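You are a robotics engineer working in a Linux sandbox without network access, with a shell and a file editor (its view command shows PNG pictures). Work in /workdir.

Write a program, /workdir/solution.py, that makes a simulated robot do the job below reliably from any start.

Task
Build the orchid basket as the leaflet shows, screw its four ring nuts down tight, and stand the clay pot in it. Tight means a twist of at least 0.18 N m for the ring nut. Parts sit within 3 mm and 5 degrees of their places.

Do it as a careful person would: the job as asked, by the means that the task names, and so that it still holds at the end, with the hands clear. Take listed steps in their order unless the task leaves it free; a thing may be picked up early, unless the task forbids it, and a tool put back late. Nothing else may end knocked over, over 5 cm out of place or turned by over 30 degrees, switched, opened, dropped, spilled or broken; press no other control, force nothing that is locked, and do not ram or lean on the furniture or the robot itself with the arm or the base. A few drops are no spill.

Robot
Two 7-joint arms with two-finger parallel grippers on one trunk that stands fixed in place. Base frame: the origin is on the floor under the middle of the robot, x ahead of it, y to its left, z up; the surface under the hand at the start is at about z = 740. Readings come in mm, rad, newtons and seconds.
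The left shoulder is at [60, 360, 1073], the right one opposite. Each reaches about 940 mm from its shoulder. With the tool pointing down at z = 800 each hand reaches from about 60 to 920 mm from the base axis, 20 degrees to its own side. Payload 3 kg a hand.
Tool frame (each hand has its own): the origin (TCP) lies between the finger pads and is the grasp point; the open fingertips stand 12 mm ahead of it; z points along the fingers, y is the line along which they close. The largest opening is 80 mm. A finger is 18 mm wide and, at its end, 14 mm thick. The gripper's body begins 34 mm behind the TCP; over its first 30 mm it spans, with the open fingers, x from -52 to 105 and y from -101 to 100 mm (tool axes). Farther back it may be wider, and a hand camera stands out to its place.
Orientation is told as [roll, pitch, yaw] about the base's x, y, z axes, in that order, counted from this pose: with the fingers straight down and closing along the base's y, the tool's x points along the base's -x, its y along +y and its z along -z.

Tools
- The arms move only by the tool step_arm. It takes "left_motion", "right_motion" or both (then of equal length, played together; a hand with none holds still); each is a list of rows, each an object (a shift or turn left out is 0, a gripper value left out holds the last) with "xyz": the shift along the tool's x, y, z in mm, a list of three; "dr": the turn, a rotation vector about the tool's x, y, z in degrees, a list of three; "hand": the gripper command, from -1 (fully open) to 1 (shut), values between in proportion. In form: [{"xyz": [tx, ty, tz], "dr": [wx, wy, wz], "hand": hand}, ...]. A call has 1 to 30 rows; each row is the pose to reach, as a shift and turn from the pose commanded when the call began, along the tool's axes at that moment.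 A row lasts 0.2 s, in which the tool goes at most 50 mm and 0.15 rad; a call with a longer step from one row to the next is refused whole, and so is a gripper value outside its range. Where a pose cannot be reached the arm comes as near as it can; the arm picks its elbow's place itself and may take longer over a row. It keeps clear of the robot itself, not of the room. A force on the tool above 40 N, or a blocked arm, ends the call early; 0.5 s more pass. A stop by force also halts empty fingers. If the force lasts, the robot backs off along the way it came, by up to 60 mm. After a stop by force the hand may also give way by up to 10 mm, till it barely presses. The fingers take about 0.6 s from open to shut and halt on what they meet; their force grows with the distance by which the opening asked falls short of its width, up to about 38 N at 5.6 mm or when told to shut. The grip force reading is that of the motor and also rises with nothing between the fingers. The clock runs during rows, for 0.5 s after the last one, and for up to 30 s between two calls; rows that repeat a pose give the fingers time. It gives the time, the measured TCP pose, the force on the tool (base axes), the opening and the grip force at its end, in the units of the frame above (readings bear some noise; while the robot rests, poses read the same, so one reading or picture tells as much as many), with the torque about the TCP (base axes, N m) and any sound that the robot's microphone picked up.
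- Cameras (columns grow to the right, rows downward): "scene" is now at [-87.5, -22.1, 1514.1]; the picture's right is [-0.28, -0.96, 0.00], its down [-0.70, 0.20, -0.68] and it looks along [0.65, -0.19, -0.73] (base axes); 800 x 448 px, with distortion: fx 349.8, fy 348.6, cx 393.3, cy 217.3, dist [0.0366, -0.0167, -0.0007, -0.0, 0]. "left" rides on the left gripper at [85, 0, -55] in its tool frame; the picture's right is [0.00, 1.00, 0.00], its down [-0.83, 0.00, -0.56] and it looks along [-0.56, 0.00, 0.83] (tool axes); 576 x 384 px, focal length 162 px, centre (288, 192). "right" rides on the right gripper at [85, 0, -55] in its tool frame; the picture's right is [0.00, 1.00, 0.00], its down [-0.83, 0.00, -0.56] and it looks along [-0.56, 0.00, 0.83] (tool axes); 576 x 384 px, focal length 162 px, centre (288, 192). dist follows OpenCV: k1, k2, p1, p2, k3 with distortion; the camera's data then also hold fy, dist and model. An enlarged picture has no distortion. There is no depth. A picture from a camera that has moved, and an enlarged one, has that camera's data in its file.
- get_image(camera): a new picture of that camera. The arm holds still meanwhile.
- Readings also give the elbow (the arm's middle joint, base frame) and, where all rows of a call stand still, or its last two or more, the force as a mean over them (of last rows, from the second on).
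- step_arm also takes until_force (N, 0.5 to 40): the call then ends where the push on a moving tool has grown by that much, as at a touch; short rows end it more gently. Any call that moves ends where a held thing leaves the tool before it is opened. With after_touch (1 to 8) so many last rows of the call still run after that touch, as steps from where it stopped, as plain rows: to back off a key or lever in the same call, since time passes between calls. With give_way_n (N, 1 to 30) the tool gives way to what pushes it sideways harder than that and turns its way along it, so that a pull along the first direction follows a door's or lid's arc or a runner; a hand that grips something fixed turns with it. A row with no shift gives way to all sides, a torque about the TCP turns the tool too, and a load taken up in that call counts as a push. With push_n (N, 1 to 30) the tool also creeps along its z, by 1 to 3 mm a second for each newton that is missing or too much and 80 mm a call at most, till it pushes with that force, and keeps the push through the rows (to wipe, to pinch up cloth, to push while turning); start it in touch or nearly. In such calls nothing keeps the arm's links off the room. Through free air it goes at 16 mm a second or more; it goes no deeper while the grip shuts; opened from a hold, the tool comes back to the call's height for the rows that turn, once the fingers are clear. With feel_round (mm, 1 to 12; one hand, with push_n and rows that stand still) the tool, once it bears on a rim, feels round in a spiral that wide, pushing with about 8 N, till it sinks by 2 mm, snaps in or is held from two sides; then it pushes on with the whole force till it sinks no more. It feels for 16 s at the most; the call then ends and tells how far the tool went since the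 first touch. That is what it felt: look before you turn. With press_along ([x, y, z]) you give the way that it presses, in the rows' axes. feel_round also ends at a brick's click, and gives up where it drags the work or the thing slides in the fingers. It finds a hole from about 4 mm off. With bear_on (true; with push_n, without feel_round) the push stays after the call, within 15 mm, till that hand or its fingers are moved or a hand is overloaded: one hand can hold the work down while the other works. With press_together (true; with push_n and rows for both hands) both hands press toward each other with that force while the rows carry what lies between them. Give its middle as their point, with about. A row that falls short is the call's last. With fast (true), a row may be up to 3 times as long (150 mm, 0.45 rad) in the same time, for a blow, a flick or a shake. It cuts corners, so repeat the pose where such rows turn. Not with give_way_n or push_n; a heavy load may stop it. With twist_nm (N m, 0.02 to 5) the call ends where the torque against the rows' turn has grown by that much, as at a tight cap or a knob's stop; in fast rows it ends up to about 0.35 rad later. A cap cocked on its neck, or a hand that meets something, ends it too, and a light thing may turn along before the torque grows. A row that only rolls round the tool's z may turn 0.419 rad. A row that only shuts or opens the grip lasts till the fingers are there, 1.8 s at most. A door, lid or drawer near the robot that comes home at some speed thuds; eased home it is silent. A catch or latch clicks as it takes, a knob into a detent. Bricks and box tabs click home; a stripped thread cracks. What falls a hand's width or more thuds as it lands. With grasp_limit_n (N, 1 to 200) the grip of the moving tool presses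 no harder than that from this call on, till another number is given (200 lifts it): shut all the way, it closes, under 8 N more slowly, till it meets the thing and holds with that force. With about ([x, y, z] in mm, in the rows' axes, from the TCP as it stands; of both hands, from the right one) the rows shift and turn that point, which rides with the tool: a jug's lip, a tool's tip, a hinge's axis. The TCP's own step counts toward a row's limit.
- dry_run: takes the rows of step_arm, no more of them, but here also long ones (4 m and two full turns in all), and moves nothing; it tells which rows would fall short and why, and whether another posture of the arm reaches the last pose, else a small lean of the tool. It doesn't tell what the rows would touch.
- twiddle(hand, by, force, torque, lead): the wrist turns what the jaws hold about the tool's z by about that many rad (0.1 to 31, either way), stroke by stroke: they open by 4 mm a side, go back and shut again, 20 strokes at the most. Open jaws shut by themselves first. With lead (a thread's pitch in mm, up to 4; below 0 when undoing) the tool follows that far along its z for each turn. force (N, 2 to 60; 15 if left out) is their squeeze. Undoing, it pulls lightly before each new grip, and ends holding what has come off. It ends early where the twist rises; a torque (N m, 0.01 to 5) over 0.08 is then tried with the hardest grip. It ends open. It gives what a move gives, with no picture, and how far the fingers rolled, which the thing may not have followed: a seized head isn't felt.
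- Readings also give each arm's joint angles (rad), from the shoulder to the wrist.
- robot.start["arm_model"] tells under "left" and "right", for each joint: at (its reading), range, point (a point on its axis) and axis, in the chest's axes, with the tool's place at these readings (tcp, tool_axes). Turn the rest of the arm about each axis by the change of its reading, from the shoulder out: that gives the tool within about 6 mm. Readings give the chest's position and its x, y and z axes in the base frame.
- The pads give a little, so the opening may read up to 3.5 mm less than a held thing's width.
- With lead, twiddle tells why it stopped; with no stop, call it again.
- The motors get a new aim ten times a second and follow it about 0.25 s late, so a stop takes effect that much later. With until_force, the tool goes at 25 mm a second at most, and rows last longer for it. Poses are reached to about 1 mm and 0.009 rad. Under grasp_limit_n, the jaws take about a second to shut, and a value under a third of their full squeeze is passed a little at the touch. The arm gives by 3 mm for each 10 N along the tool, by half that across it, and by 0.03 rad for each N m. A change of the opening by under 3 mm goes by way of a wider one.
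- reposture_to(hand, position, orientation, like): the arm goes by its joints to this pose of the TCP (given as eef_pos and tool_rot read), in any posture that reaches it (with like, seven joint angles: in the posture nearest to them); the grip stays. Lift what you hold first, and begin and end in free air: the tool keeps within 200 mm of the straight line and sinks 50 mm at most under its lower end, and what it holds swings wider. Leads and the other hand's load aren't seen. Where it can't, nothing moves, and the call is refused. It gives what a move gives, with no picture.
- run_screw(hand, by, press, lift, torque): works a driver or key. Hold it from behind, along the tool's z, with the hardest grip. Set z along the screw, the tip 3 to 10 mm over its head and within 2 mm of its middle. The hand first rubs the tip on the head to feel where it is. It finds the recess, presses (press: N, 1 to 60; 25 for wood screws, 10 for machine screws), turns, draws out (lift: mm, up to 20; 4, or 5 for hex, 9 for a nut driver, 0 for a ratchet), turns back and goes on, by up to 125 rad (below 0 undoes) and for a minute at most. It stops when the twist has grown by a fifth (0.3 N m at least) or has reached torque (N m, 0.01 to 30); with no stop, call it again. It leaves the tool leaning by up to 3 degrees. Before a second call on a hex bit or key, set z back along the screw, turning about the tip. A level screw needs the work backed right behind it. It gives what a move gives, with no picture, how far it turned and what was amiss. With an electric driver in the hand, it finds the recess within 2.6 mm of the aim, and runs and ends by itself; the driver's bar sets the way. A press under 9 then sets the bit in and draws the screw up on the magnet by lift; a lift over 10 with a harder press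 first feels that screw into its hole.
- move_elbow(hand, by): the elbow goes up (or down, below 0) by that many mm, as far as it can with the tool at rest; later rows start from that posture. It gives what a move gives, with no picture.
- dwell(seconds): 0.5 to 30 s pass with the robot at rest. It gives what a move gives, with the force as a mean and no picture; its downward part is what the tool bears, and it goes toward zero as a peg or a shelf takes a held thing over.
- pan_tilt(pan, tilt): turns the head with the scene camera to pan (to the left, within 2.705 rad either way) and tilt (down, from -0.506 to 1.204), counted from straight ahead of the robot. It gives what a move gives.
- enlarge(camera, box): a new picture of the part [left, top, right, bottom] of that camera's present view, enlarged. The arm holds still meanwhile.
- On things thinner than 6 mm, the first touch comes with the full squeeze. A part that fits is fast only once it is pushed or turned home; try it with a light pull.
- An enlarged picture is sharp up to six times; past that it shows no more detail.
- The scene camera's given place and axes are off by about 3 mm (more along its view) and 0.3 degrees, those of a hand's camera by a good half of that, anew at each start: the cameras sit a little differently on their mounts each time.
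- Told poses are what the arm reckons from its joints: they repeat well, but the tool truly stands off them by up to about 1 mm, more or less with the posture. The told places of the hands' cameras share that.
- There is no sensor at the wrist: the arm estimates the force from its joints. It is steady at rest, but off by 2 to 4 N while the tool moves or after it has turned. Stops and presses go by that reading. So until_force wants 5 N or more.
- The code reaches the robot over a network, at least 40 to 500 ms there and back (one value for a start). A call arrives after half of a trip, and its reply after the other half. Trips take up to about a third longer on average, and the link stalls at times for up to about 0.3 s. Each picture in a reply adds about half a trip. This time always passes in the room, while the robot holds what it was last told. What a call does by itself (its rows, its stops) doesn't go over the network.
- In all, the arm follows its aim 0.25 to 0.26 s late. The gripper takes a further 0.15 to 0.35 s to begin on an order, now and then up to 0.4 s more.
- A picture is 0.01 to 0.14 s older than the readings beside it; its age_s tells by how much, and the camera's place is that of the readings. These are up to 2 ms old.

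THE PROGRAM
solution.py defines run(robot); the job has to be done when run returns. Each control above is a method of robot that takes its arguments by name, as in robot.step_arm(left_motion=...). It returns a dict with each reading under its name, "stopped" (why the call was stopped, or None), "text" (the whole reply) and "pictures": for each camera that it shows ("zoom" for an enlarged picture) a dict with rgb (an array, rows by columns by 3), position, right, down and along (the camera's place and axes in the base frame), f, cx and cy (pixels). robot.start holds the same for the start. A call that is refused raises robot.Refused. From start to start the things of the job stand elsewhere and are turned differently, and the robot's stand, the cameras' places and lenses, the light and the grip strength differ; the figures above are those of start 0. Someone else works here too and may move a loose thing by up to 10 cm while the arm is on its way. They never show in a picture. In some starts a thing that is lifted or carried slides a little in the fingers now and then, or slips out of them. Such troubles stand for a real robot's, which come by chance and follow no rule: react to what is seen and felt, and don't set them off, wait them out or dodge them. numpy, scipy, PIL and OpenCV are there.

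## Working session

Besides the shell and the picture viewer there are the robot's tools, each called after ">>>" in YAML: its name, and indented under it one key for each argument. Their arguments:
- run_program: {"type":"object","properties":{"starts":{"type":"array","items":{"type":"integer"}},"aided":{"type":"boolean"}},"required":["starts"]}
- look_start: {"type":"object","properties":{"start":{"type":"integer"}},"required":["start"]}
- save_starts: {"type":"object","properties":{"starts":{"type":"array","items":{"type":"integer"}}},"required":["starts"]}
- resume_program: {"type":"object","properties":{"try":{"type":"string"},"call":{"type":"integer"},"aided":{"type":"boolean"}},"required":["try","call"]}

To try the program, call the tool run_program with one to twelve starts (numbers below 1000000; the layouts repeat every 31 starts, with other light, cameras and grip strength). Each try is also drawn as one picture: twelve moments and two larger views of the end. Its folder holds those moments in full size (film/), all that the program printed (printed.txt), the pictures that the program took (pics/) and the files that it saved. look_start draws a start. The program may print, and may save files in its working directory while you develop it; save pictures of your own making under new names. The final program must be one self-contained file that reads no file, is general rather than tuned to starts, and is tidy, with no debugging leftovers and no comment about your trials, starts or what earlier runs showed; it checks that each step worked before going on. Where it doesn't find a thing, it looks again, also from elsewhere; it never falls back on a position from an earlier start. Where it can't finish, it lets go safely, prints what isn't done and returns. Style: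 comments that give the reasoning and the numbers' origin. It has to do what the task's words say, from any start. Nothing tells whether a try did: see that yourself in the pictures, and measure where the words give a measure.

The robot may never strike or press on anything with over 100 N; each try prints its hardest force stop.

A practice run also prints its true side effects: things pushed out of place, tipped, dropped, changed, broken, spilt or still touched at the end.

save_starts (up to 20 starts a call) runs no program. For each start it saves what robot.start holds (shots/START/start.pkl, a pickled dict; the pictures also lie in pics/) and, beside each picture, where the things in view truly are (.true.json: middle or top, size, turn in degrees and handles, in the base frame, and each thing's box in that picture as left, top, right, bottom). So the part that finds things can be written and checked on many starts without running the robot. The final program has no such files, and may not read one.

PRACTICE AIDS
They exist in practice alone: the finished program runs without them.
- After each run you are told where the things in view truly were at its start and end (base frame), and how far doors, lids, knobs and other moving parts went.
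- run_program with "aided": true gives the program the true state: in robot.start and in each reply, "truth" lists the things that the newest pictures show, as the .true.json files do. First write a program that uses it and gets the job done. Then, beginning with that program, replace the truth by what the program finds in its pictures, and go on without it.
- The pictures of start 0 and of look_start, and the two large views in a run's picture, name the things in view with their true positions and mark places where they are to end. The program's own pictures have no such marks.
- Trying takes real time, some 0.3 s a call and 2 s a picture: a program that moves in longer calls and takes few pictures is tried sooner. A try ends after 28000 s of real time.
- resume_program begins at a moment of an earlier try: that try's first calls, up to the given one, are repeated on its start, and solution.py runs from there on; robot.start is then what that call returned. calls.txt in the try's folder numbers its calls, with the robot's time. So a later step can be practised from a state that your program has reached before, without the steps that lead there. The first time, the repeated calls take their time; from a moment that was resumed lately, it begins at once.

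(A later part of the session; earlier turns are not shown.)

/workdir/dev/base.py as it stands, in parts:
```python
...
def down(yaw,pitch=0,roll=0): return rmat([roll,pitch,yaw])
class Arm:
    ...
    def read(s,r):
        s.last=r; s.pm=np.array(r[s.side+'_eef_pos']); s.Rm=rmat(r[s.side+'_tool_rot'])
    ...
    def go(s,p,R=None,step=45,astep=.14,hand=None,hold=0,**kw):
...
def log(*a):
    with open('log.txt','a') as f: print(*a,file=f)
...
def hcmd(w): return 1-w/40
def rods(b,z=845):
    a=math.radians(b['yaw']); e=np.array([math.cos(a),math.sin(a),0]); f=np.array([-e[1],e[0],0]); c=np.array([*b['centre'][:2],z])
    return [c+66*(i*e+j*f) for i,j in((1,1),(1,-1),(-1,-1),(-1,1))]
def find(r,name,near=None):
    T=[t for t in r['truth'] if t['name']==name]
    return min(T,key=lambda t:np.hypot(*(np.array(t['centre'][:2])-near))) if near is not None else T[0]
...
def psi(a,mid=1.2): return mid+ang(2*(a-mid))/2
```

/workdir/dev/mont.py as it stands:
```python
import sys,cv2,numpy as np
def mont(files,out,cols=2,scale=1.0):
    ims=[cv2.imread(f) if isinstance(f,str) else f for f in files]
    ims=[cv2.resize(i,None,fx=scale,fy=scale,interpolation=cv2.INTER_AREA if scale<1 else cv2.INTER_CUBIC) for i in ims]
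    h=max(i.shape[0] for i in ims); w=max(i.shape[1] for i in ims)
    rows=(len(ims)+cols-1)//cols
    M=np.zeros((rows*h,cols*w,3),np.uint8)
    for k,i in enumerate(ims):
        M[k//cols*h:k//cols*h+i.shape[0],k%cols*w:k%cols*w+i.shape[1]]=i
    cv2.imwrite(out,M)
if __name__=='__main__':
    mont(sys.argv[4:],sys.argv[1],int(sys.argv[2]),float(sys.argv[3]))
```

```bash
cd /workdir; cat > dev/kin.py <<'E'
import numpy as np,pickle
from scipy.spatial.transform import Rotation as Rot
class Kin:
    def __init__(s,m,chest=(0,0,1073)):
        s.at=np.array(m['at']); s.pt=np.array(m['point'])+chest; s.ax=np.array(m['axis']); s.ax/=np.linalg.norm(s.ax,axis=1)[:,None]
        s.tcp=np.array(m['tcp'])+chest; s.R=np.array(m['tool_axes']).T; s.range=np.array(m['range'])
    def fk(s,q):
        R=np.eye(3); t=np.zeros(3); P=[];A=[]
        Rs=Rot.from_rotvec(s.ax*(q-s.at)[:,None]).as_matrix()
        for i in range(7):
            P.append(R@s.pt[i]+t); A.append(R@s.ax[i])
            t=R@(s.pt[i]-Rs[i]@s.pt[i])+t; R=R@Rs[i]
        return R@s.tcp+t,R@s.R,np.array(P),np.array(A)
    def track(s,q,p1,R1,W=np.ones(7),n=20):
        p0,R0,_,_=s.fk(q); w=Rot.from_matrix(R0.T@R1).as_rotvec(); q=q.copy()
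        for k in list(range(1,n+1))+[n]:
            pt=p0+(p1-p0)*k/n; Rt=R0@Rot.from_rotvec(w*k/n).as_matrix()
            p,R,P,A=s.fk(q); J=np.vstack([np.cross(A,p-P).T/1000,A.T])*W
            e=np.r_[(pt-p)/1000,Rot.from_matrix(Rt@R.T).as_rotvec()]
            q+=W*(J.T@np.linalg.solve(J@J.T+1e-6*np.eye(6),e))
        return q
if __name__=='__main__':
    np.set_printoptions(precision=3,suppress=True,linewidth=200)
    st=pickle.load(open('/workdir/shots/30/start.pkl','rb')); K={s:Kin(st['arm_model'][s]) for s in('left','right')}
    D=pickle.load(open('/workdir/runs/007_start30/q.pkl','rb')); last={}
    for s,tag,p,R,q,el,t in D:
        if tag=='go':
            print(s,(K[s].track(last[s],p,R)-q), K[s].fk(q)[0]-p,K[s].fk(q)[2][3]-el)
        last[s]=q
    print(K['right'].fk(np.array([-0.646, 0.642, 1.049, 2.103, -0.604, 0.564, -3.59]))[2:4])
E
python3 dev/kin.py; grep -i -E "blocked|leant" runs/007_start30/*.txt | head -3
```

```text
left [ 0.002 -0.001 -0.001 -0.001  0.001  0.001 -0.001] [-0.358  0.426 -0.786] [0.301 0.436 0.626]
right [ 0.001 -0.002 -0.001  0.001  0.     0.001  0.001] [ 0.287  0.163 -0.508] [ 0.585  0.434 -0.677]
right [-0.005  0.001  0.006  0.001 -0.004  0.001  0.002] [0.582 0.056 0.675] [-0.311  0.006  0.501]
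right [-0.005  0.001  0.004  0.    -0.003  0.     0.001] [0.01  0.397 0.309] [ 0.482  0.338 -0.37 ]
right [-0.001 -0.     0.     0.     0.    -0.001  0.   ] [-0.365  0.108 -0.077] [ 0.591 -0.092 -0.122]
right [-0.    -0.001  0.    -0.001 -0.     0.001  0.002] [-0.272 -0.168 -0.78 ] [0.171 0.546 0.076]
right [ 0.001  0.    -0.001  0.     0.002 -0.001 -0.001] [ 0.279 -0.228  0.197] [ 0.357  0.251 -0.343]
right [ 0.001 -0.001 -0.002  0.001  0.002  0.    -0.002] [-0.223  0.694  0.04 ] [-0.397  0.046  0.145]
right [ 0.011 -0.    -0.011 -0.001  0.007  0.001 -0.004] [-0.203 -0.628 -0.765] [ 0.551  0.302 -0.67 ]
right [ 0.003 -0.001 -0.001  0.     0.003  0.001 -0.004] [ 0.285 -0.718 -0.323] [-0.335 -0.303  0.158]
right [-0.016 -0.002  0.018  0.001  0.005 -0.    -0.003] [-0.011 -0.169 -0.378] [0.222 0.336 0.028]
right [-0.045  0.004  0.045 -0.    -0.006  0.     0.005] [ 0.315 -0.297  0.385] [-0.236  0.074 -0.431]
right [ 0.019 -0.004 -0.02   0.001  0.01   0.    -0.005] [ 0.462 -0.062  0.171] [ 0.391 -0.04  -0.175]
right [-0.004  0.001  0.006 -0.001 -0.004  0.     0.001] [-0.027 -0.8   -0.515] [-0.292  0.171  0.127]
right [ 0.004  0.002 -0.005 -0.     0.003  0.002 -0.001] [0.285 0.641 1.103] [-0.592  0.063  0.269]
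right [ 0.01   0.    -0.01  -0.     0.005 -0.    -0.006] [ 0.036 -0.497 -0.307] [ 0.115 -0.225  0.189]
right [ 0.056 -0.009 -0.056 -0.002 -0.036  0.008  0.028] [ 0.112  0.12  -0.048] [-0.587 -0.021 -0.398]
left [ 0.002  0.002 -0.001 -0.002 -0.001  0.001 -0.   ] [-0.268  0.243  0.56 ] [ 0.199  0.563 -0.274]
left [-0.002 -0.001  0.003 -0.001 -0.003  0.001  0.001] [-0.275 -0.068 -0.975] [ 0.356 -0.259 -0.422]
left [-0.005  0.002  0.004  0.    -0.003  0.     0.003] [ 0.009 -0.491  0.648] [-0.577 -0.06   0.171]
left [-0.019  0.001  0.018 -0.    -0.006 -0.001  0.005] [-0.447  0.338 -0.401] [ 0.289 -0.426 -0.164]
(array([[  60.   , -360.   , 1073.   ],
       [  60.   , -360.   , 1073.   ],
       [ 211.108, -473.94 , 1326.029],
       [ 280.459, -436.67 , 1301.404],
       [ 534.57 , -223.642, 1091.079],
       [ 534.57 , -223.642, 1091.079],
       [ 610.202, -138.158, 1012.453]]), array([[ 0.   ,  0.   ,  1.   ],
       [ 0.602,  0.798,  0.   ],
       [ 0.478, -0.361,  0.801],
       [-0.254,  0.816,  0.519],
       [ 0.482,  0.572, -0.664],
       [-0.686,  0.718,  0.121],
       [ 0.115,  0.272, -0.955]]))
runs/007_start30/log.txt:right go 46.4 stopped in row 10 (right hand): the arm was blocked; the commanded pose is now the measured one [421.8, -312.7, 1026.4] [0.007, 0.0, 0.005] [0.433, -0.539, -0.304, 2.702, -0.18, 0.963, 0.269] [-14.9, -422.1, 1385.0]
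```

View /workdir/runs/007_start30/film.png

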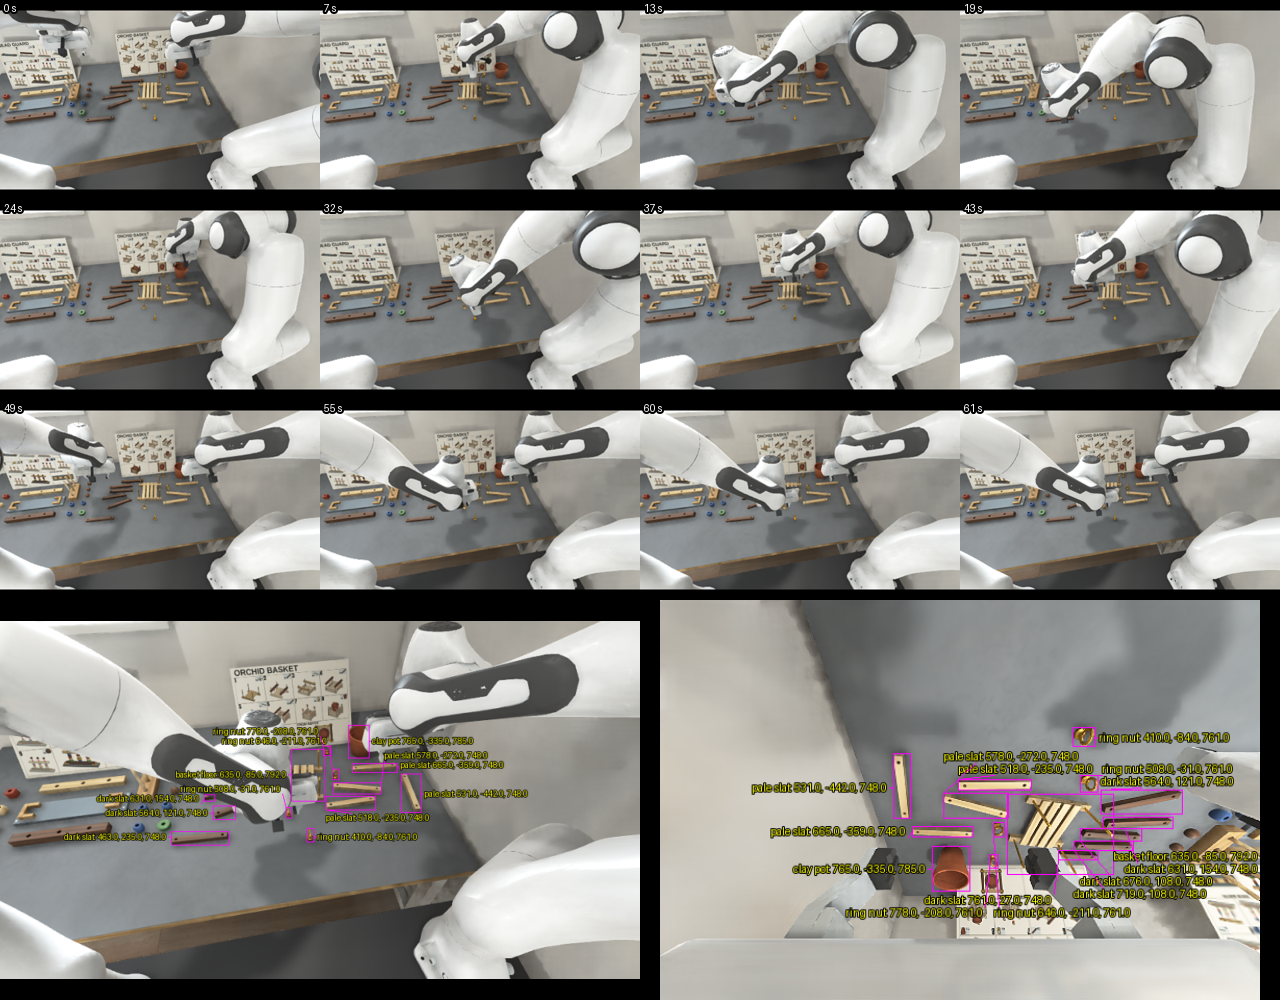

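```bash
cd /workdir; cat > dev/e5.py <<'E'
Z=np.array([0,0,1.])
def yaw_of(R): return math.atan2(-R[1,0],-R[0,0])
def goy(A,p,yaw,**kw):
    if abs(yaw-A.yaw)>2: goy(A,(A.p+p)/2,(yaw+A.yaw)/2,**kw)
    A.yaw=yaw
    return A.go(p,down(yaw),**kw)
def shot(A,box,name):
    r=A.robot.enlarge(camera=A.side,box=box)
    pickle.dump(dict(pic=r['pictures']['zoom'],p=A.pm,R=A.Rm,truth=r.get('truth')),open(name+'.pkl','wb')); return r
def run(robot):
    A=Arm(robot,'right'); L=Arm(robot,'left'); A.yaw=L.yaw=0
    r=L.go([450,520,1100]); T=robot.start['truth']
    b=find(robot.start,'basket floor'); c=np.array([*b['centre'][:2],0])
    rod=min(rods(b),key=lambda p:np.hypot(p[0]-60,p[1]+360)); d=c-rod
    yaw=psi(math.atan2(d[1],d[0])+math.pi/2)
    r=goy(A,rod+Z*40,yaw,hand=hcmd(30))
    r=A.go(rod-Z*25); r=A.go(A.p,hand=1); r=A.go(A.p+Z*70,step=15)
    turn=math.radians(9); Rz=Rot.from_rotvec(Z*turn).as_matrix()
    goal=np.array([380,70,0])+Rz@(rod-c)*[1,1,0]+Z*A.p[2]
    r=goy(A,goal,yaw+turn,step=25); r=A.go(A.p-Z*70,step=15); r=A.go(A.p,hand=hcmd(30)); r=A.go(A.p+Z*120)
    b=dict(centre=[380,70],yaw=-90)
    park={'right':np.array([450,-350,1000.]),'left':np.array([450,480,1000.])}
    dark=sorted([t for t in T if t['name']=='dark slat'],key=lambda t:t['centre'][0]); pale=sorted([t for t in T if t['name']=='pale slat'],key=lambda t:t['centre'][0])
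    cur=A
    for k in range(10):
        layer=k//2; H=(L,A)[layer%2]; t=(dark,pale)[layer%2].pop(0); mid=(-1.0,1.0)[layer%2]
        if cur is not H: goy(cur,park[cur.side],0); cur=H
        p=np.array([*t['centre'][:2],755.]); y=psi(math.radians(t['yaw']),mid)
        goy(H,p+Z*130,y,hand=hcmd(27))
        if k in(0,2,3): shot(H,[108,0,468,240],f'pre{k}')
        r=H.go(p+Z*25); r=H.go(p,until_force=8); st(H,r,f'down{k}')
        r=H.go(p,hand=1); st(H,r,'grip')
        r=H.go(p+Z*140)
        a=math.radians(b['yaw'])+(math.pi/2 if layer%2==0 else 0); y=psi(a,mid); n=np.array([-math.sin(a),math.cos(a),0])*(1 if k%2 else -1)
        r=goy(H,np.array([*b['centre'],895.]),y)
        r=shot(H,[114,100,462,332],f'held{k}'); b=find(r,'basket floor'); b['centre']=b['centre'][:2]; log(b)
        a=math.radians(b['yaw'])+(math.pi/2 if layer%2==0 else 0); y=psi(a,mid)
        q=np.array([*b['centre'],865.])+66*n
        r=goy(H,q,y,hold=1); st(H,r,'over')
        q=q.copy(); q[2]=771+16*layer-1
        r=H.go(q,until_force=8,step=10); st(H,r,'insert')
        r=H.go(H.p,hand=hcmd(28)); r=H.go(H.p*[1,1,0]+Z*900); st(H,r,'up')
    r=robot.get_image(camera='left'); log([(t['name'],t['centre'],t['yaw'],t['tilt']) for t in r['truth']])
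    goy(L,park['left'],0)
E
cat dev/base.py dev/e5.py > solution.py
```

```text
(no output)
```

>>> run_program:
  starts: [30]
  aided: true

```text
start 30: the program ran to its end; ended at 249 s after 131 calls; force stops 2, the hardest at 57 N; side effects: none; picture: runs/008_start30/film.png
truly, at the start (base frame, mm): basket floor middle [635.0, -85.0, 792.0], turned -99.0 degrees; dark slat middle [463.0, 235.0, 748.0], turned -93.0 degrees; dark slat middle [564.0, 121.0, 748.0], turned -74.0 degrees; pale slat middle [518.0, -235.0, 748.0], turned 91.0 degrees; pale slat middle [531.0, -442.0, 748.0], turned -5.0 degrees; dark slat middle [631.0, 154.0, 748.0], turned -87.0 degrees; dark slat middle [676.0, 108.0, 748.0], turned -95.0 degrees; pale slat middle [578.0, -272.0, 748.0], turned -107.0 degrees; pale slat middle [665.0, -359.0, 748.0], turned -93.0 degrees; dark slat middle [719.0, 108.0, 748.0], turned -92.0 degrees; dark slat middle [761.0, 27.0, 748.0], turned -95.0 degrees; clay pot middle [765.0, -335.0, 785.0], turned 90.0 degrees; ring nut middle [508.0, -31.0, 761.0], turned 0.0 degrees; ring nut middle [646.0, -211.0, 761.0], turned 122.0 degrees; ring nut middle [778.0, -208.0, 761.0], turned -125.0 degrees; ring nut middle [410.0, -84.0, 761.0], turned -4.0 degrees
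truly, at the end (base frame, mm): basket floor middle [379.0, 67.0, 792.0], turned -90.0 degrees; dark slat middle [380.0, 2.0, 764.0], turned 0.0 degrees; dark slat middle [379.0, 133.0, 764.0], turned 1.0 degrees; pale slat middle [314.0, 67.0, 780.0], turned 90.0 degrees; pale slat middle [445.0, 68.0, 780.0], turned 90.0 degrees; dark slat middle [380.0, 2.0, 796.0], turned 0.0 degrees; dark slat middle [378.0, 133.0, 796.0], turned 0.0 degrees; pale slat middle [313.0, 67.0, 812.0], turned -90.0 degrees; pale slat middle [665.0, -359.0, 748.0], turned -93.0 degrees; dark slat middle [380.0, 1.0, 824.0], turned 0.0 degrees; dark slat middle [379.0, 134.0, 824.0], turned 0.0 degrees; clay pot middle [771.0, -334.0, 785.0], turned 91.0 degrees; ring nut middle [508.0, -31.0, 761.0], turned 0.0 degrees; ring nut middle [646.0, -211.0, 761.0], turned 122.0 degrees; ring nut middle [778.0, -208.0, 761.0], turned -125.0 degrees; ring nut middle [410.0, -84.0, 761.0], turned -4.0 degrees
```

```bash
cd /workdir; cd $(ls -d runs/* | tail -1); pwd; grep -v -E "^(up|grip|down)" log.txt | sed -e 's/ q \[.*//' -e 's/; the commanded pose[^p]*p/ p/'| cut -c1-290; grep grip log.txt | sed -e 's/.*open//' -e 's/q.*//' | tr '\n' ' '; tail -1 calls.txt; python3 /workdir/dev/mont.py /workdir/v/m1.png 3 0.9 $(ls pics/*zoom.png | sed -n '1,5p;7,8p;10,11p;13p')
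```

```text
/workdir/runs/008_start30
{'name': 'basket floor', 'centre': [380.0, 70.0], 'size': [160.0, 150.0, 105.0], 'yaw': -90.0, 'tilt': 0, 'foot_top_z': [740.0, 845.0]}
over t 39.4 stop None p [379.6, 3.8, 864.7] rot [-0.002, -0.004, -0.002] F [2.8, -0.6, -1.4] T [-0.07, 0.53, 0.09] open 17.3 32.3
insert t 44.2 stop stopped in row 10 (left hand): the force on the tool changed by as much as was asked p [380.5, 3.7, 776.4] rot [-0.002, -0.004, -0.002] F [0.7, 0.2, 0.6] T [-0.01, 0.22, 0.04] open 17.3 31.3
{'name': 'basket floor', 'centre': [380.0, 70.0], 'size': [160.0, 150.0, 105.0], 'yaw': -90.0, 'tilt': 0, 'foot_top_z': [740.0, 845.0]}
over t 60.7 stop None p [379.1, 136.4, 865.1] rot [0.003, 0.005, 0.002] F [2.1, -1.2, -0.2] T [-0.02, 0.39, 0.11] open 17.3 31.6
insert t 65.4 stop stopped in row 10 (left hand): the force on the tool changed by as much as was asked p [379.6, 136.3, 776.4] rot [0.002, 0.005, 0.002] F [-0.6, 1.0, 0.4] T [-0.18, -0.14, 0.21] open 17.3 32.0
{'name': 'basket floor', 'centre': [380.0, 68.0], 'size': [160.0, 150.0, 105.0], 'yaw': -90.0, 'tilt': 0, 'foot_top_z': [740.0, 845.0]}
over t 85.5 stop None p [314.2, 68.2, 864.9] rot [0.003, -0.002, 1.574] F [0.3, 0.9, 1.0] T [-0.1, -0.04, 0.08] open 17.3 32.4
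insert t 89.9 stop stopped in row 8 (right hand): the force on the tool changed by as much as was asked p [314.8, 68.4, 787.4] rot [0.002, -0.002, 1.574] F [-0.7, -0.1, 0.6] T [0.0, 0.01, 0.02] open 17.3 32.5
{'name': 'basket floor', 'centre': [380.0, 68.0], 'size': [160.0, 150.0, 105.0], 'yaw': -90.0, 'tilt': 0, 'foot_top_z': [740.0, 845.0]}
over t 110.9 stop None p [444.7, 67.7, 865.6] rot [-0.002, 0.003, 1.569] F [1.3, 2.3, -1.9] T [-0.29, 0.01, -0.09] open 17.2 32.1
insert t 112.3 stop stopped in row 2 (right hand): the force on the tool changed by as much as was asked p [444.8, 67.3, 860.9] rot [-0.002, 0.003, 1.569] F [-0.2, 0.5, 1.2] T [0.0, 0.05, -0.04] open 17.2 32.4
{'name': 'basket floor', 'centre': [380.0, 68.0], 'size': [160.0, 150.0, 105.0], 'yaw': -90.0, 'tilt': 0, 'foot_top_z': [740.0, 845.0]}
over t 133.7 stop None p [379.7, 2.2, 863.4] rot [0.002, -0.004, -0.002] F [4.2, -0.6, -1.9] T [-0.14, 0.41, 0.13] open 17.3 31.8
insert t 137.2 stop stopped in row 7 (left hand): the force on the tool changed by as much as was asked p [380.8, 2.1, 802.3] rot [0.002, -0.004, -0.002] F [0.7, 2.4, -1.1] T [-0.31, 0.25, 0.06] open 17.3 32.0
{'name': 'basket floor', 'centre': [380.0, 68.0], 'size': [160.0, 150.0, 105.0], 'yaw': -90.0, 'tilt': 0, 'foot_top_z': [740.0, 845.0]}
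over t 154.3 stop None p [379.0, 134.3, 865.1] rot [-0.002, 0.0, 0.005] F [1.6, -2.0, 0.1] T [-0.08, 0.33, 0.11] open 17.3 31.1
insert t 158.0 stop stopped in row 7 (left hand): the force on the tool changed by as much as was asked p [379.4, 134.2, 803.6] rot [-0.002, 0.0, 0.005] F [1.0, -1.1, 1.2] T [0.2, 0.02, 0.06] open 17.3 31.7
{'name': 'basket floor', 'centre': [380.0, 68.0], 'size': [160.0, 150.0, 105.0], 'yaw': -90.0, 'tilt': 0, 'foot_top_z': [740.0, 845.0]}
over t 177.5 stop None p [314.4, 68.0, 865.0] rot [0.0, 0.0, 1.569] F [-0.7, 0.1, -1.2] T [0.04, -0.14, -0.17] open 17.3 31.7
insert t 180.5 stop stopped in row 5 (right hand): the force on the tool changed by as much as was asked p [314.9, 68.1, 818.9] rot [0.0, 0.0, 1.569] F [0.5, -0.5, -1.5] T [-0.09, 0.07, 0.15] open 17.3 31.7
{'name': 'basket floor', 'centre': [381.0, 67.0], 'size': [160.0, 150.0, 105.0], 'yaw': -90.0, 'tilt': 0, 'foot_top_z': [740.0, 845.0]}
over t 197.5 stop None p [449.6, 65.9, 869.5] rot [0.024, 0.004, 1.569] F [0.9, -0.4, 0.0] T [-0.06, 0.06, 0.0] open 26.9 0.0
insert t 200.3 stop None p [448.0, 65.5, 822.3] rot [0.024, 0.004, 1.569] F [-0.7, 0.4, 0.2] T [0.05, -0.07, -0.01] open 26.9 0.0
{'name': 'basket floor', 'centre': [381.0, 67.0], 'size': [160.0, 150.0, 105.0], 'yaw': -90.0, 'tilt': 0, 'foot_top_z': [740.0, 845.0]}
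over t 221.7 stop None p [381.1, 0.4, 864.6] rot [0.005, -0.002, -0.004] F [3.9, -1.3, -2.0] T [-0.1, 0.62, 0.22] open 17.3 32.4
insert t 223.8 stop None p [381.8, 0.8, 835.2] rot [0.002, 0.002, -0.002] F [1.7, 0.3, 3.3] T [-0.01, 0.23, 0.09] open 17.3 32.1
{'name': 'basket floor', 'centre': [380.0, 67.0], 'size': [160.0, 150.0, 105.0], 'yaw': -90.0, 'tilt': 0, 'foot_top_z': [740.0, 845.0]}
over t 240.9 stop None p [380.2, 133.1, 868.9] rot [0.003, 0.012, -0.002] F [2.1, -0.9, -1.2] T [-0.09, 0.31, 0.19] open 16.8 31.4
insert t 243.4 stop stopped in row 4 (left hand): the force on the tool changed by as much as was asked p [381.2, 133.4, 839.9] rot [0.0, 0.008, 0.002] F [3.4, 0.6, -0.3] T [-0.09, 0.25, 0.12] open 16.8 32.0
[('basket floor', [379.0, 67.0, 792.0], -90.0, 0), ('dark slat', [380.0, 2.0, 764.0], 0.0, 0), ('dark slat', [379.0, 133.0, 764.0], 1.0, 0), ('pale slat', [314.0, 67.0, 780.0], 90.0, 0), ('pale slat', [445.0, 68.0, 780.0], 90.0, 0), ('dark slat', [380.0, 2.0, 796.0], 0.0, 0), ('dark slat',
 17.3 32.6   17.3 32.1   17.3 32.0   17.2 32.3   17.3 31.7   17.3 32.2   17.3 32.3   14.5 3.6   17.3 31.5   16.8 31.8  131 249.0 s step_arm
```

View /workdir/v/m1.png

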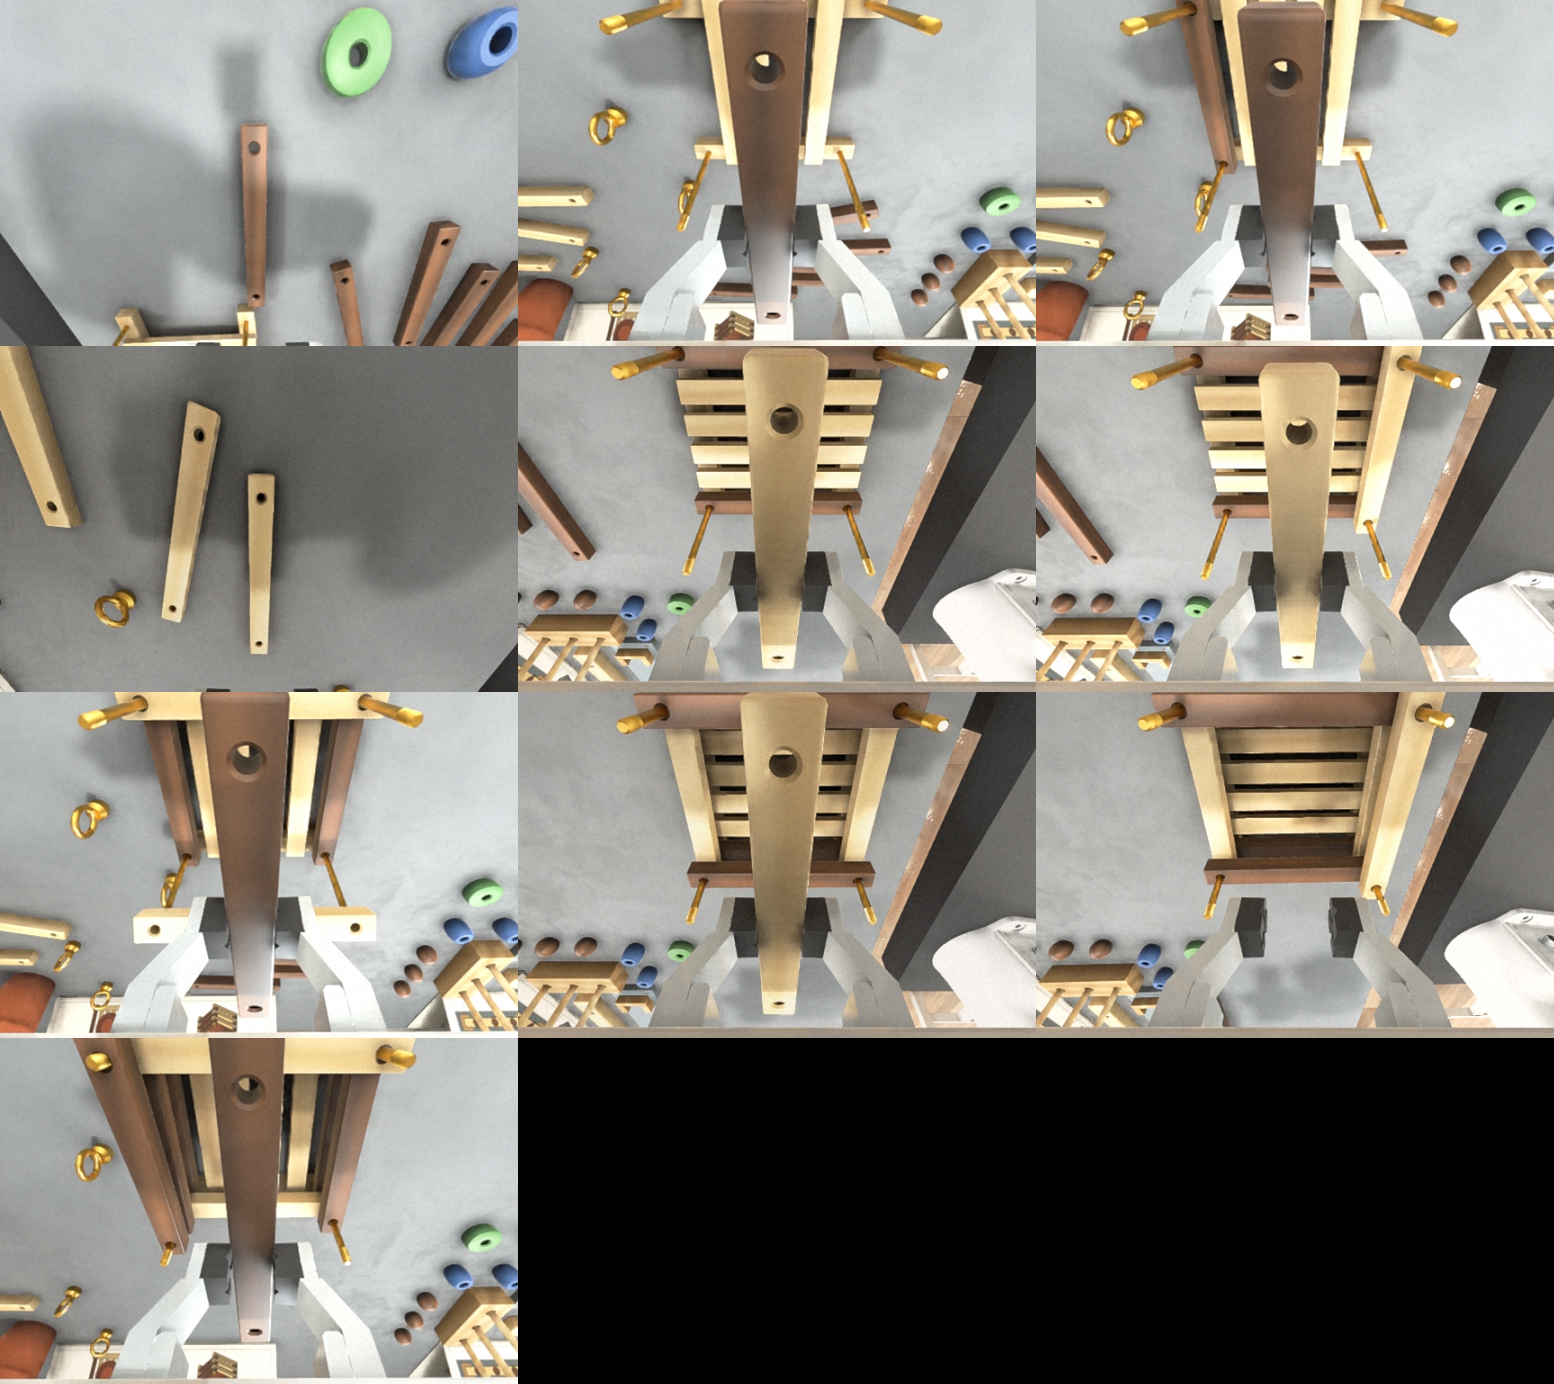

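```bash
cd /workdir; awk '$2>176 && $2<190' runs/008_start30/calls.txt; grep -E "^up" runs/008_start30/log.txt | cut -c1-20 | tr '\n' ' '
python3 - <<'E'
s=open('/workdir/dev/e5.py').read()
s=s[:s.index('def run')]
open('/workdir/dev/b2.py','w').write(s)
E
cat > dev/e6.py <<'E'
def run(robot):
    A=Arm(robot,'right'); L=Arm(robot,'left'); A.yaw=math.pi/2; L.yaw=0
    A.R=down(A.yaw); L.R=down(0)
    # pot by its near rim
    pot=np.array([765,-335,830.])
    goy(A,np.array([640,-300,930.]),0,hand=hcmd(30))
    goy(A,np.array([765,-335,950.]),0)
    shot(A,[168,60,408,220],'pot0')
    r=goy(A,pot+[-47,0,40],math.pi/2)
    shot(A,[0,40,384,296],'pot1')
    r=A.go(pot+[-47,0,-6],until_force=8); st(A,r,'potdown')
    r=A.go(A.p,hand=1); st(A,r,'potgrip')
    r=A.go(A.p+Z*70,step=20); st(A,r,'potlift'); st(A,robot.dwell(seconds=1))
    r=shot(A,[0,0,576,384],'pot2'); log(find(r,'clay pot'))
    r=goy(A,np.array([333,-300,A.p[2]]),math.pi/2,step=30); st(A,r,'carry')
    r=A.go(A.p-Z*74,until_force=8); st(A,r,'potset')
    r=A.go(A.p,hand=hcmd(30)); r=A.go(A.p+Z*120)
    r=shot(A,[0,0,576,384],'pot3'); log(find(r,'clay pot'))
    b=dict(centre=[380,67],yaw=-90)
    park={'right':np.array([450,-330,1000.]),'left':np.array([450,480,1000.])}
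    todo={7:([665,-359],-93),8:([719,108],-92),9:([761,27],-95)}
    cur=A
    for k in range(7,10):
        layer=k//2; H=(L,A)[layer%2]; t=todo[k]; mid=(-1.0,1.0)[layer%2]
        if cur is not H: goy(cur,park[cur.side],0); cur=H
        p=np.array([*t[0],755.]); y=psi(math.radians(t[1]),mid)
        goy(H,p+Z*130,y,hand=hcmd(27))
        r=H.go(p+Z*25); r=H.go(p,until_force=8); st(H,r,f'down{k}')
        r=H.go(p,hand=1); st(H,r,'grip')
        r=H.go(p+Z*140)
        a=math.radians(b['yaw'])+(math.pi/2 if layer%2==0 else 0); y=psi(a,mid); n=np.array([-math.sin(a),math.cos(a),0])*(1 if k%2 else -1)
        r=goy(H,np.array([*b['centre'],895.]),y)
        r=shot(H,[114,100,462,332],f'held{k}'); b=find(r,'basket floor'); b['centre']=b['centre'][:2]; log(b)
        a=math.radians(b['yaw'])+(math.pi/2 if layer%2==0 else 0); y=psi(a,mid)
        q=np.array([*b['centre'],865.])+66*n
        r=goy(H,q,y,hold=1); st(H,r,'over')
        q=q.copy(); q[2]=771+16*layer-1
        r=H.go(q,until_force=8,step=10); st(H,r,'insert')
        r=H.go(H.p,hand=hcmd(28)); r=H.go(H.p*[1,1,0]+Z*900); st(H,r,'up')
    goy(L,park['left'],0)
    p=np.array([508,-31,767.])
    goy(A,p+Z*130,0,hand=hcmd(26)); shot(A,[216,80,360,176],'nutpre')
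    r=A.go(p+Z*35); r=A.go(p,until_force=8); st(A,r,'nutdown')
    r=A.go(p,hand=1); st(A,r,'nutgrip'); r=A.go(p+Z*130)
    r=shot(A,[216,170,360,266],'nutheld'); b=find(r,'basket floor')
    rod=min(rods(b),key=lambda p:np.hypot(p[0]-500,p[1]))
    r=goy(A,rod+Z*(27+12),0); r=shot(A,[216,160,360,256],'nutover'); log([(t['name'],t['centre'],t['yaw'],t['tilt']) for t in r['truth'] if t['centre'][2]>755])
E
cat dev/base.py dev/b2.py dev/e6.py > solution.py
```

```text
92 177.5 s step_arm
93 180.5 s step_arm
94 182.4 s step_arm
95 183.6 s step_arm
96 187.0 s step_arm
97 188.6 s step_arm
98 189.9 s step_arm
up t 46.9 stop None  up t 68.5 stop None  up t 93.0 stop None  up t 114.6 stop None up t 140.0 stop None up t 160.8 stop None up t 183.6 stop None up t 203.0 stop None up t 226.3 stop None up t 245.9 stop None 
```

>>> resume_program:
  try: "runs/008_start30"
  call: 95
  aided: true

```text
start 30: the program ran to its end; ended at 286 s after 59 calls; force stops 0; side effects: orchid nut is still touched; picture: runs/009_start30/film.png
truly, at the start (base frame, mm): basket floor middle [635.0, -85.0, 792.0], turned -99.0 degrees; dark slat middle [463.0, 235.0, 748.0], turned -93.0 degrees; dark slat middle [564.0, 121.0, 748.0], turned -74.0 degrees; pale slat middle [518.0, -235.0, 748.0], turned 91.0 degrees; pale slat middle [531.0, -442.0, 748.0], turned -5.0 degrees; dark slat middle [631.0, 154.0, 748.0], turned -87.0 degrees; dark slat middle [676.0, 108.0, 748.0], turned -95.0 degrees; pale slat middle [578.0, -272.0, 748.0], turned -107.0 degrees; pale slat middle [665.0, -359.0, 748.0], turned -93.0 degrees; dark slat middle [719.0, 108.0, 748.0], turned -92.0 degrees; dark slat middle [761.0, 27.0, 748.0], turned -95.0 degrees; clay pot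 middle [765.0, -335.0, 785.0], turned 90.0 degrees; ring nut middle [508.0, -31.0, 761.0], turned 0.0 degrees; ring nut middle [646.0, -211.0, 761.0], turned 122.0 degrees; ring nut middle [778.0, -208.0, 761.0], turned -125.0 degrees; ring nut middle [410.0, -84.0, 761.0], turned -4.0 degrees
truly, at the end (base frame, mm): basket floor middle [380.0, 67.0, 792.0], turned -90.0 degrees; dark slat middle [381.0, 2.0, 764.0], turned 0.0 degrees; dark slat middle [380.0, 133.0, 764.0], turned 0.0 degrees; pale slat middle [315.0, 67.0, 780.0], turned 90.0 degrees; pale slat middle [446.0, 67.0, 780.0], turned 90.0 degrees; dark slat middle [381.0, 2.0, 796.0], turned 0.0 degrees; dark slat middle [380.0, 133.0, 796.0], turned 0.0 degrees; pale slat middle [314.0, 67.0, 812.0], turned -90.0 degrees; pale slat middle [446.0, 67.0, 812.0], turned -90.0 degrees; dark slat middle [380.0, 2.0, 828.0], turned 0.0 degrees; dark slat middle [380.0, 133.0, 828.0], turned 0.0 degrees; clay pot middle [374.0, -299.0, 785.0], turned 90.0 degrees; ring nut middle [446.0, 3.0, 878.0], turned 0.0 degrees; ring nut middle [646.0, -211.0, 761.0], turned 122.0 degrees; ring nut middle [778.0, -208.0, 761.0], turned -125.0 degrees; ring nut middle [410.0, -84.0, 761.0], turned -4.0 degrees
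```

```bash
cd /workdir; cat > dev/show.sh <<'E'
cd /workdir; cd $(ls -d runs/* | tail -1); pwd; sed -e 's/ q \[[^]]*\]//' -e 's/; the commanded pose.* p \[/ p [/' -e 's/{"[a-z]* joints allow[^]]*\]//' -e 's/stopped in row/row/' -e 's/the force on the tool changed by as much as was asked/FORCE/' log.txt | cut -c1-${1:-260}
E
bash dev/show.sh 420 | grep -v -E "^(up|grip|down|over)"; cd $(ls -d runs/* | tail -1); tail -1 calls.txt; python3 /workdir/dev/mont.py /workdir/v/m1.png 3 0.9 $(ls pics/*zoom.png | tail -10| sed -n '1,3p;8,10p')
```

```text
/workdir/runs/009_start30
potdown t 195.0 stop None p [717.0, -335.0, 824.2] rot [0.0, 0.0, 1.566] F [0.6, 0.9, 1.6] T [-0.05, 0.05, 0.13] open 30.3 0.0 }
potgrip t 196.4 stop None p [717.8, -335.0, 826.5] rot [-0.014, 0.0, 1.566] F [1.7, 0.0, 2.7] T [0.07, -0.34, 0.06] open 4.8 32.2 }
potlift t 198.0 stop None p [717.0, -336.0, 893.9] rot [0.003, 0.0, 1.566] F [0.6, -0.5, -1.8] T [-0.01, 0.14, -0.18] open 4.8 32.2 }
 t 199.8 stop None p [717.1, -335.8, 893.7] rot [0.002, 0.0, 1.566] F [0.3, -0.5, -1.9] T [-0.03, 0.1, -0.17] open 4.8 32.3 {}
{'name': 'clay pot', 'centre': [760.0, -336.0, 852.0], 'size': [100.0, 98.0, 90.0], 'yaw': 90.0, 'tilt': 3, 'foot_top_z': [804.0, 900.0]}
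carry t 204.2 stop None p [332.2, -299.7, 893.1] rot [0.0, 0.0, 1.565] F [0.5, 0.4, -1.0] T [-0.02, 0.14, -0.12] open 4.8 32.1 }
potset t 207.9 stop row 2 (right hand): FORCE p [331.4, -300.9, 828.5] rot [0.0, 0.0, 1.565] F [-0.2, -0.9, -1.0] T [0.06, 0.15, -0.04] open 4.8 31.7 }
{'name': 'clay pot', 'centre': [374.0, -299.0, 785.0], 'size': [100.0, 98.0, 90.0], 'yaw': 90.0, 'tilt': 0, 'foot_top_z': [740.0, 830.0]}
{'name': 'basket floor', 'centre': [381.0, 67.0], 'size': [160.0, 150.0, 105.0], 'yaw': -90.0, 'tilt': 0, 'foot_top_z': [740.0, 845.0]}
insert t 227.4 stop None p [446.9, 68.9, 818.3] rot [-0.003, -0.004, 1.574] F [-0.7, 0.4, 1.0] T [-0.12, 0.08, 0.23] open 17.3 31.9 }
{'name': 'basket floor', 'centre': [381.0, 67.0], 'size': [160.0, 150.0, 105.0], 'yaw': -90.0, 'tilt': 0, 'foot_top_z': [740.0, 845.0]}
insert t 250.0 stop row 4 (left hand): FORCE p [380.7, 1.7, 835.6] rot [0.003, -0.007, -0.002] F [1.4, 0.7, 1.1] T [-0.02, 0.08, 0.03] open 17.3 32.1 }
{'name': 'basket floor', 'centre': [380.0, 67.0], 'size': [160.0, 150.0, 105.0], 'yaw': -90.0, 'tilt': 0, 'foot_top_z': [740.0, 845.0]}
insert t 269.4 stop None p [381.0, 133.2, 839.6] rot [-0.002, 0.01, 0.002] F [-0.7, -1.0, -0.1] T [0.08, 0.07, 0.04] open 17.2 32.0 }
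nutdown t 281.0 stop None p [508.0, -28.3, 767.8] rot [0.004, 0.002, 0.0] F [-0.3, -0.7, -0.1] T [-0.04, 0.01, 0.07] open 26.2 0.1 }
nutgrip t 282.4 stop None p [507.9, -28.1, 767.9] rot [0.004, 0.002, 0.002] F [0.7, 0.1, 0.3] T [-0.1, 0.12, 0.04] open 5.3 32.3 }
[('basket floor', [380.0, 67.0, 792.0], -90.0, 0), ('dark slat', [381.0, 2.0, 764.0], 0.0, 0), ('dark slat', [380.0, 133.0, 764.0], 0.0, 0), ('pale slat', [315.0, 67.0, 780.0], 90.0, 0), ('pale slat', [446.0, 67.0, 780.0], 90.0, 0), ('dark slat', [381.0, 2.0, 796.0], 0.0, 0), ('dark slat', [380.0, 133.0, 796.0], 0.0, 0), ('pale slat', [314.0, 67.0, 812.0], -90.0, 0), ('pale slat', [446.0, 67.0, 812.0], -90.0, 0), ('d
154 285.7 s enlarge
```

View /workdir/v/m1.png

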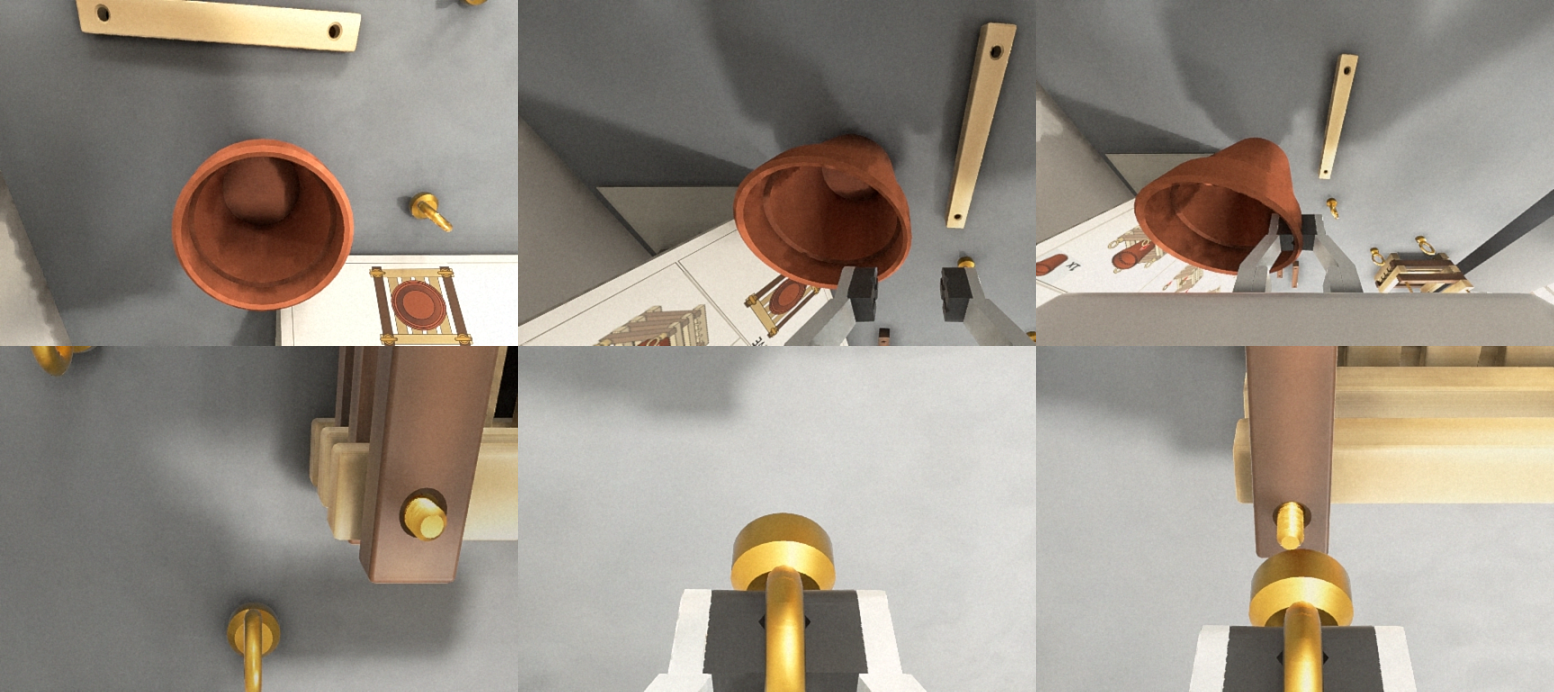

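```bash
cd /workdir; cat > dev/e7.py <<'E'
def nuts(r): return [(t['centre'],t['yaw'],t['tilt']) for t in r['truth'] if t['centre'][2]>840 or t['name'][0]=='b']
def run(robot):
    r0=robot.dwell(seconds=0.5); robot.start.update(r0)
    A=Arm(robot,'right'); A.yaw=0; A.R=down(0); st(A,r0)
    r=A.go(A.p+[0,-2,0],down(0)); 
    r=goy(A,A.p,2.8); st(A,r,'wound')
    r=A.go(A.p-Z*25,until_force=5,step=3); st(A,r,'touch')
    r=shot(A,[216,160,360,256],'touch'); log(nuts(r))
    for i in range(7):
        rows=[{'dr':[0,0,22.5*(k+1)]} for k in range(8)]
        r=robot.step_arm(right_motion=rows,push_n=5,twist_nm=0.15); A.read(r); st(A,r,f'turn{i}'); log(r['text'].split('\n')[-3:])
        if r['stopped']: break
        r=robot.step_arm(right_motion=[{'hand':hcmd(46)}]+[{'dr':[0,0,-22.5*(k+1)]} for k in range(8)]+[{'dr':[0,0,-180]},{'dr':[0,0,-180],'hand':1}]); A.read(r); st(A,r,f'back{i}'); log(nuts(r))
    r=shot(A,[216,160,360,256],'end'); log(nuts(r))
E
cat dev/base.py dev/b2.py dev/e7.py > solution.py
```

```text
(no output)
```

>>> resume_program:
  try: "runs/009_start30"
  call: 154
  aided: true

```text
start 30: the program ran to its end; ended at 354 s after 21 calls; force stops 0; side effects: orchid nut is still touched; picture: runs/010_start30/film.png
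truly, at the start (base frame, mm): basket floor middle [635.0, -85.0, 792.0], turned -99.0 degrees; dark slat middle [463.0, 235.0, 748.0], turned -93.0 degrees; dark slat middle [564.0, 121.0, 748.0], turned -74.0 degrees; pale slat middle [518.0, -235.0, 748.0], turned 91.0 degrees; pale slat middle [531.0, -442.0, 748.0], turned -5.0 degrees; dark slat middle [631.0, 154.0, 748.0], turned -87.0 degrees; dark slat middle [676.0, 108.0, 748.0], turned -95.0 degrees; pale slat middle [578.0, -272.0, 748.0], turned -107.0 degrees; pale slat middle [665.0, -359.0, 748.0], turned -93.0 degrees; dark slat middle [719.0, 108.0, 748.0], turned -92.0 degrees; dark slat middle [761.0, 27.0, 748.0], turned -95.0 degrees; clay pot middle [765.0, -335.0, 785.0], turned 90.0 degrees; ring nut middle [508.0, -31.0, 761.0], turned 0.0 degrees; ring nut middle [646.0, -211.0, 761.0], turned 122.0 degrees; ring nut middle [778.0, -208.0, 761.0], turned -125.0 degrees; ring nut middle [410.0, -84.0, 761.0], turned -4.0 degrees
truly, at the end (base frame, mm): basket floor middle [381.0, 67.0, 792.0], turned -91.0 degrees; dark slat middle [380.0, 2.0, 764.0], turned -1.0 degrees; dark slat middle [382.0, 134.0, 764.0], turned -1.0 degrees; pale slat middle [316.0, 68.0, 780.0], turned 89.0 degrees; pale slat middle [448.0, 67.0, 780.0], turned 89.0 degrees; dark slat middle [381.0, 2.0, 796.0], turned -1.0 degrees; dark slat middle [382.0, 134.0, 796.0], turned -1.0 degrees; pale slat middle [316.0, 68.0, 812.0], turned -91.0 degrees; pale slat middle [447.0, 67.0, 812.0], turned -91.0 degrees; dark slat middle [381.0, 2.0, 828.0], turned -1.0 degrees; dark slat middle [382.0, 133.0, 828.0], turned -1.0 degrees; clay pot middle [374.0, -299.0, 785.0], turned 90.0 degrees; ring nut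 middle [447.0, 1.0, 859.0], turned -19.0 degrees; ring nut middle [646.0, -211.0, 761.0], turned 122.0 degrees; ring nut middle [778.0, -208.0, 761.0], turned -125.0 degrees; ring nut middle [410.0, -84.0, 761.0], turned -4.0 degrees
```

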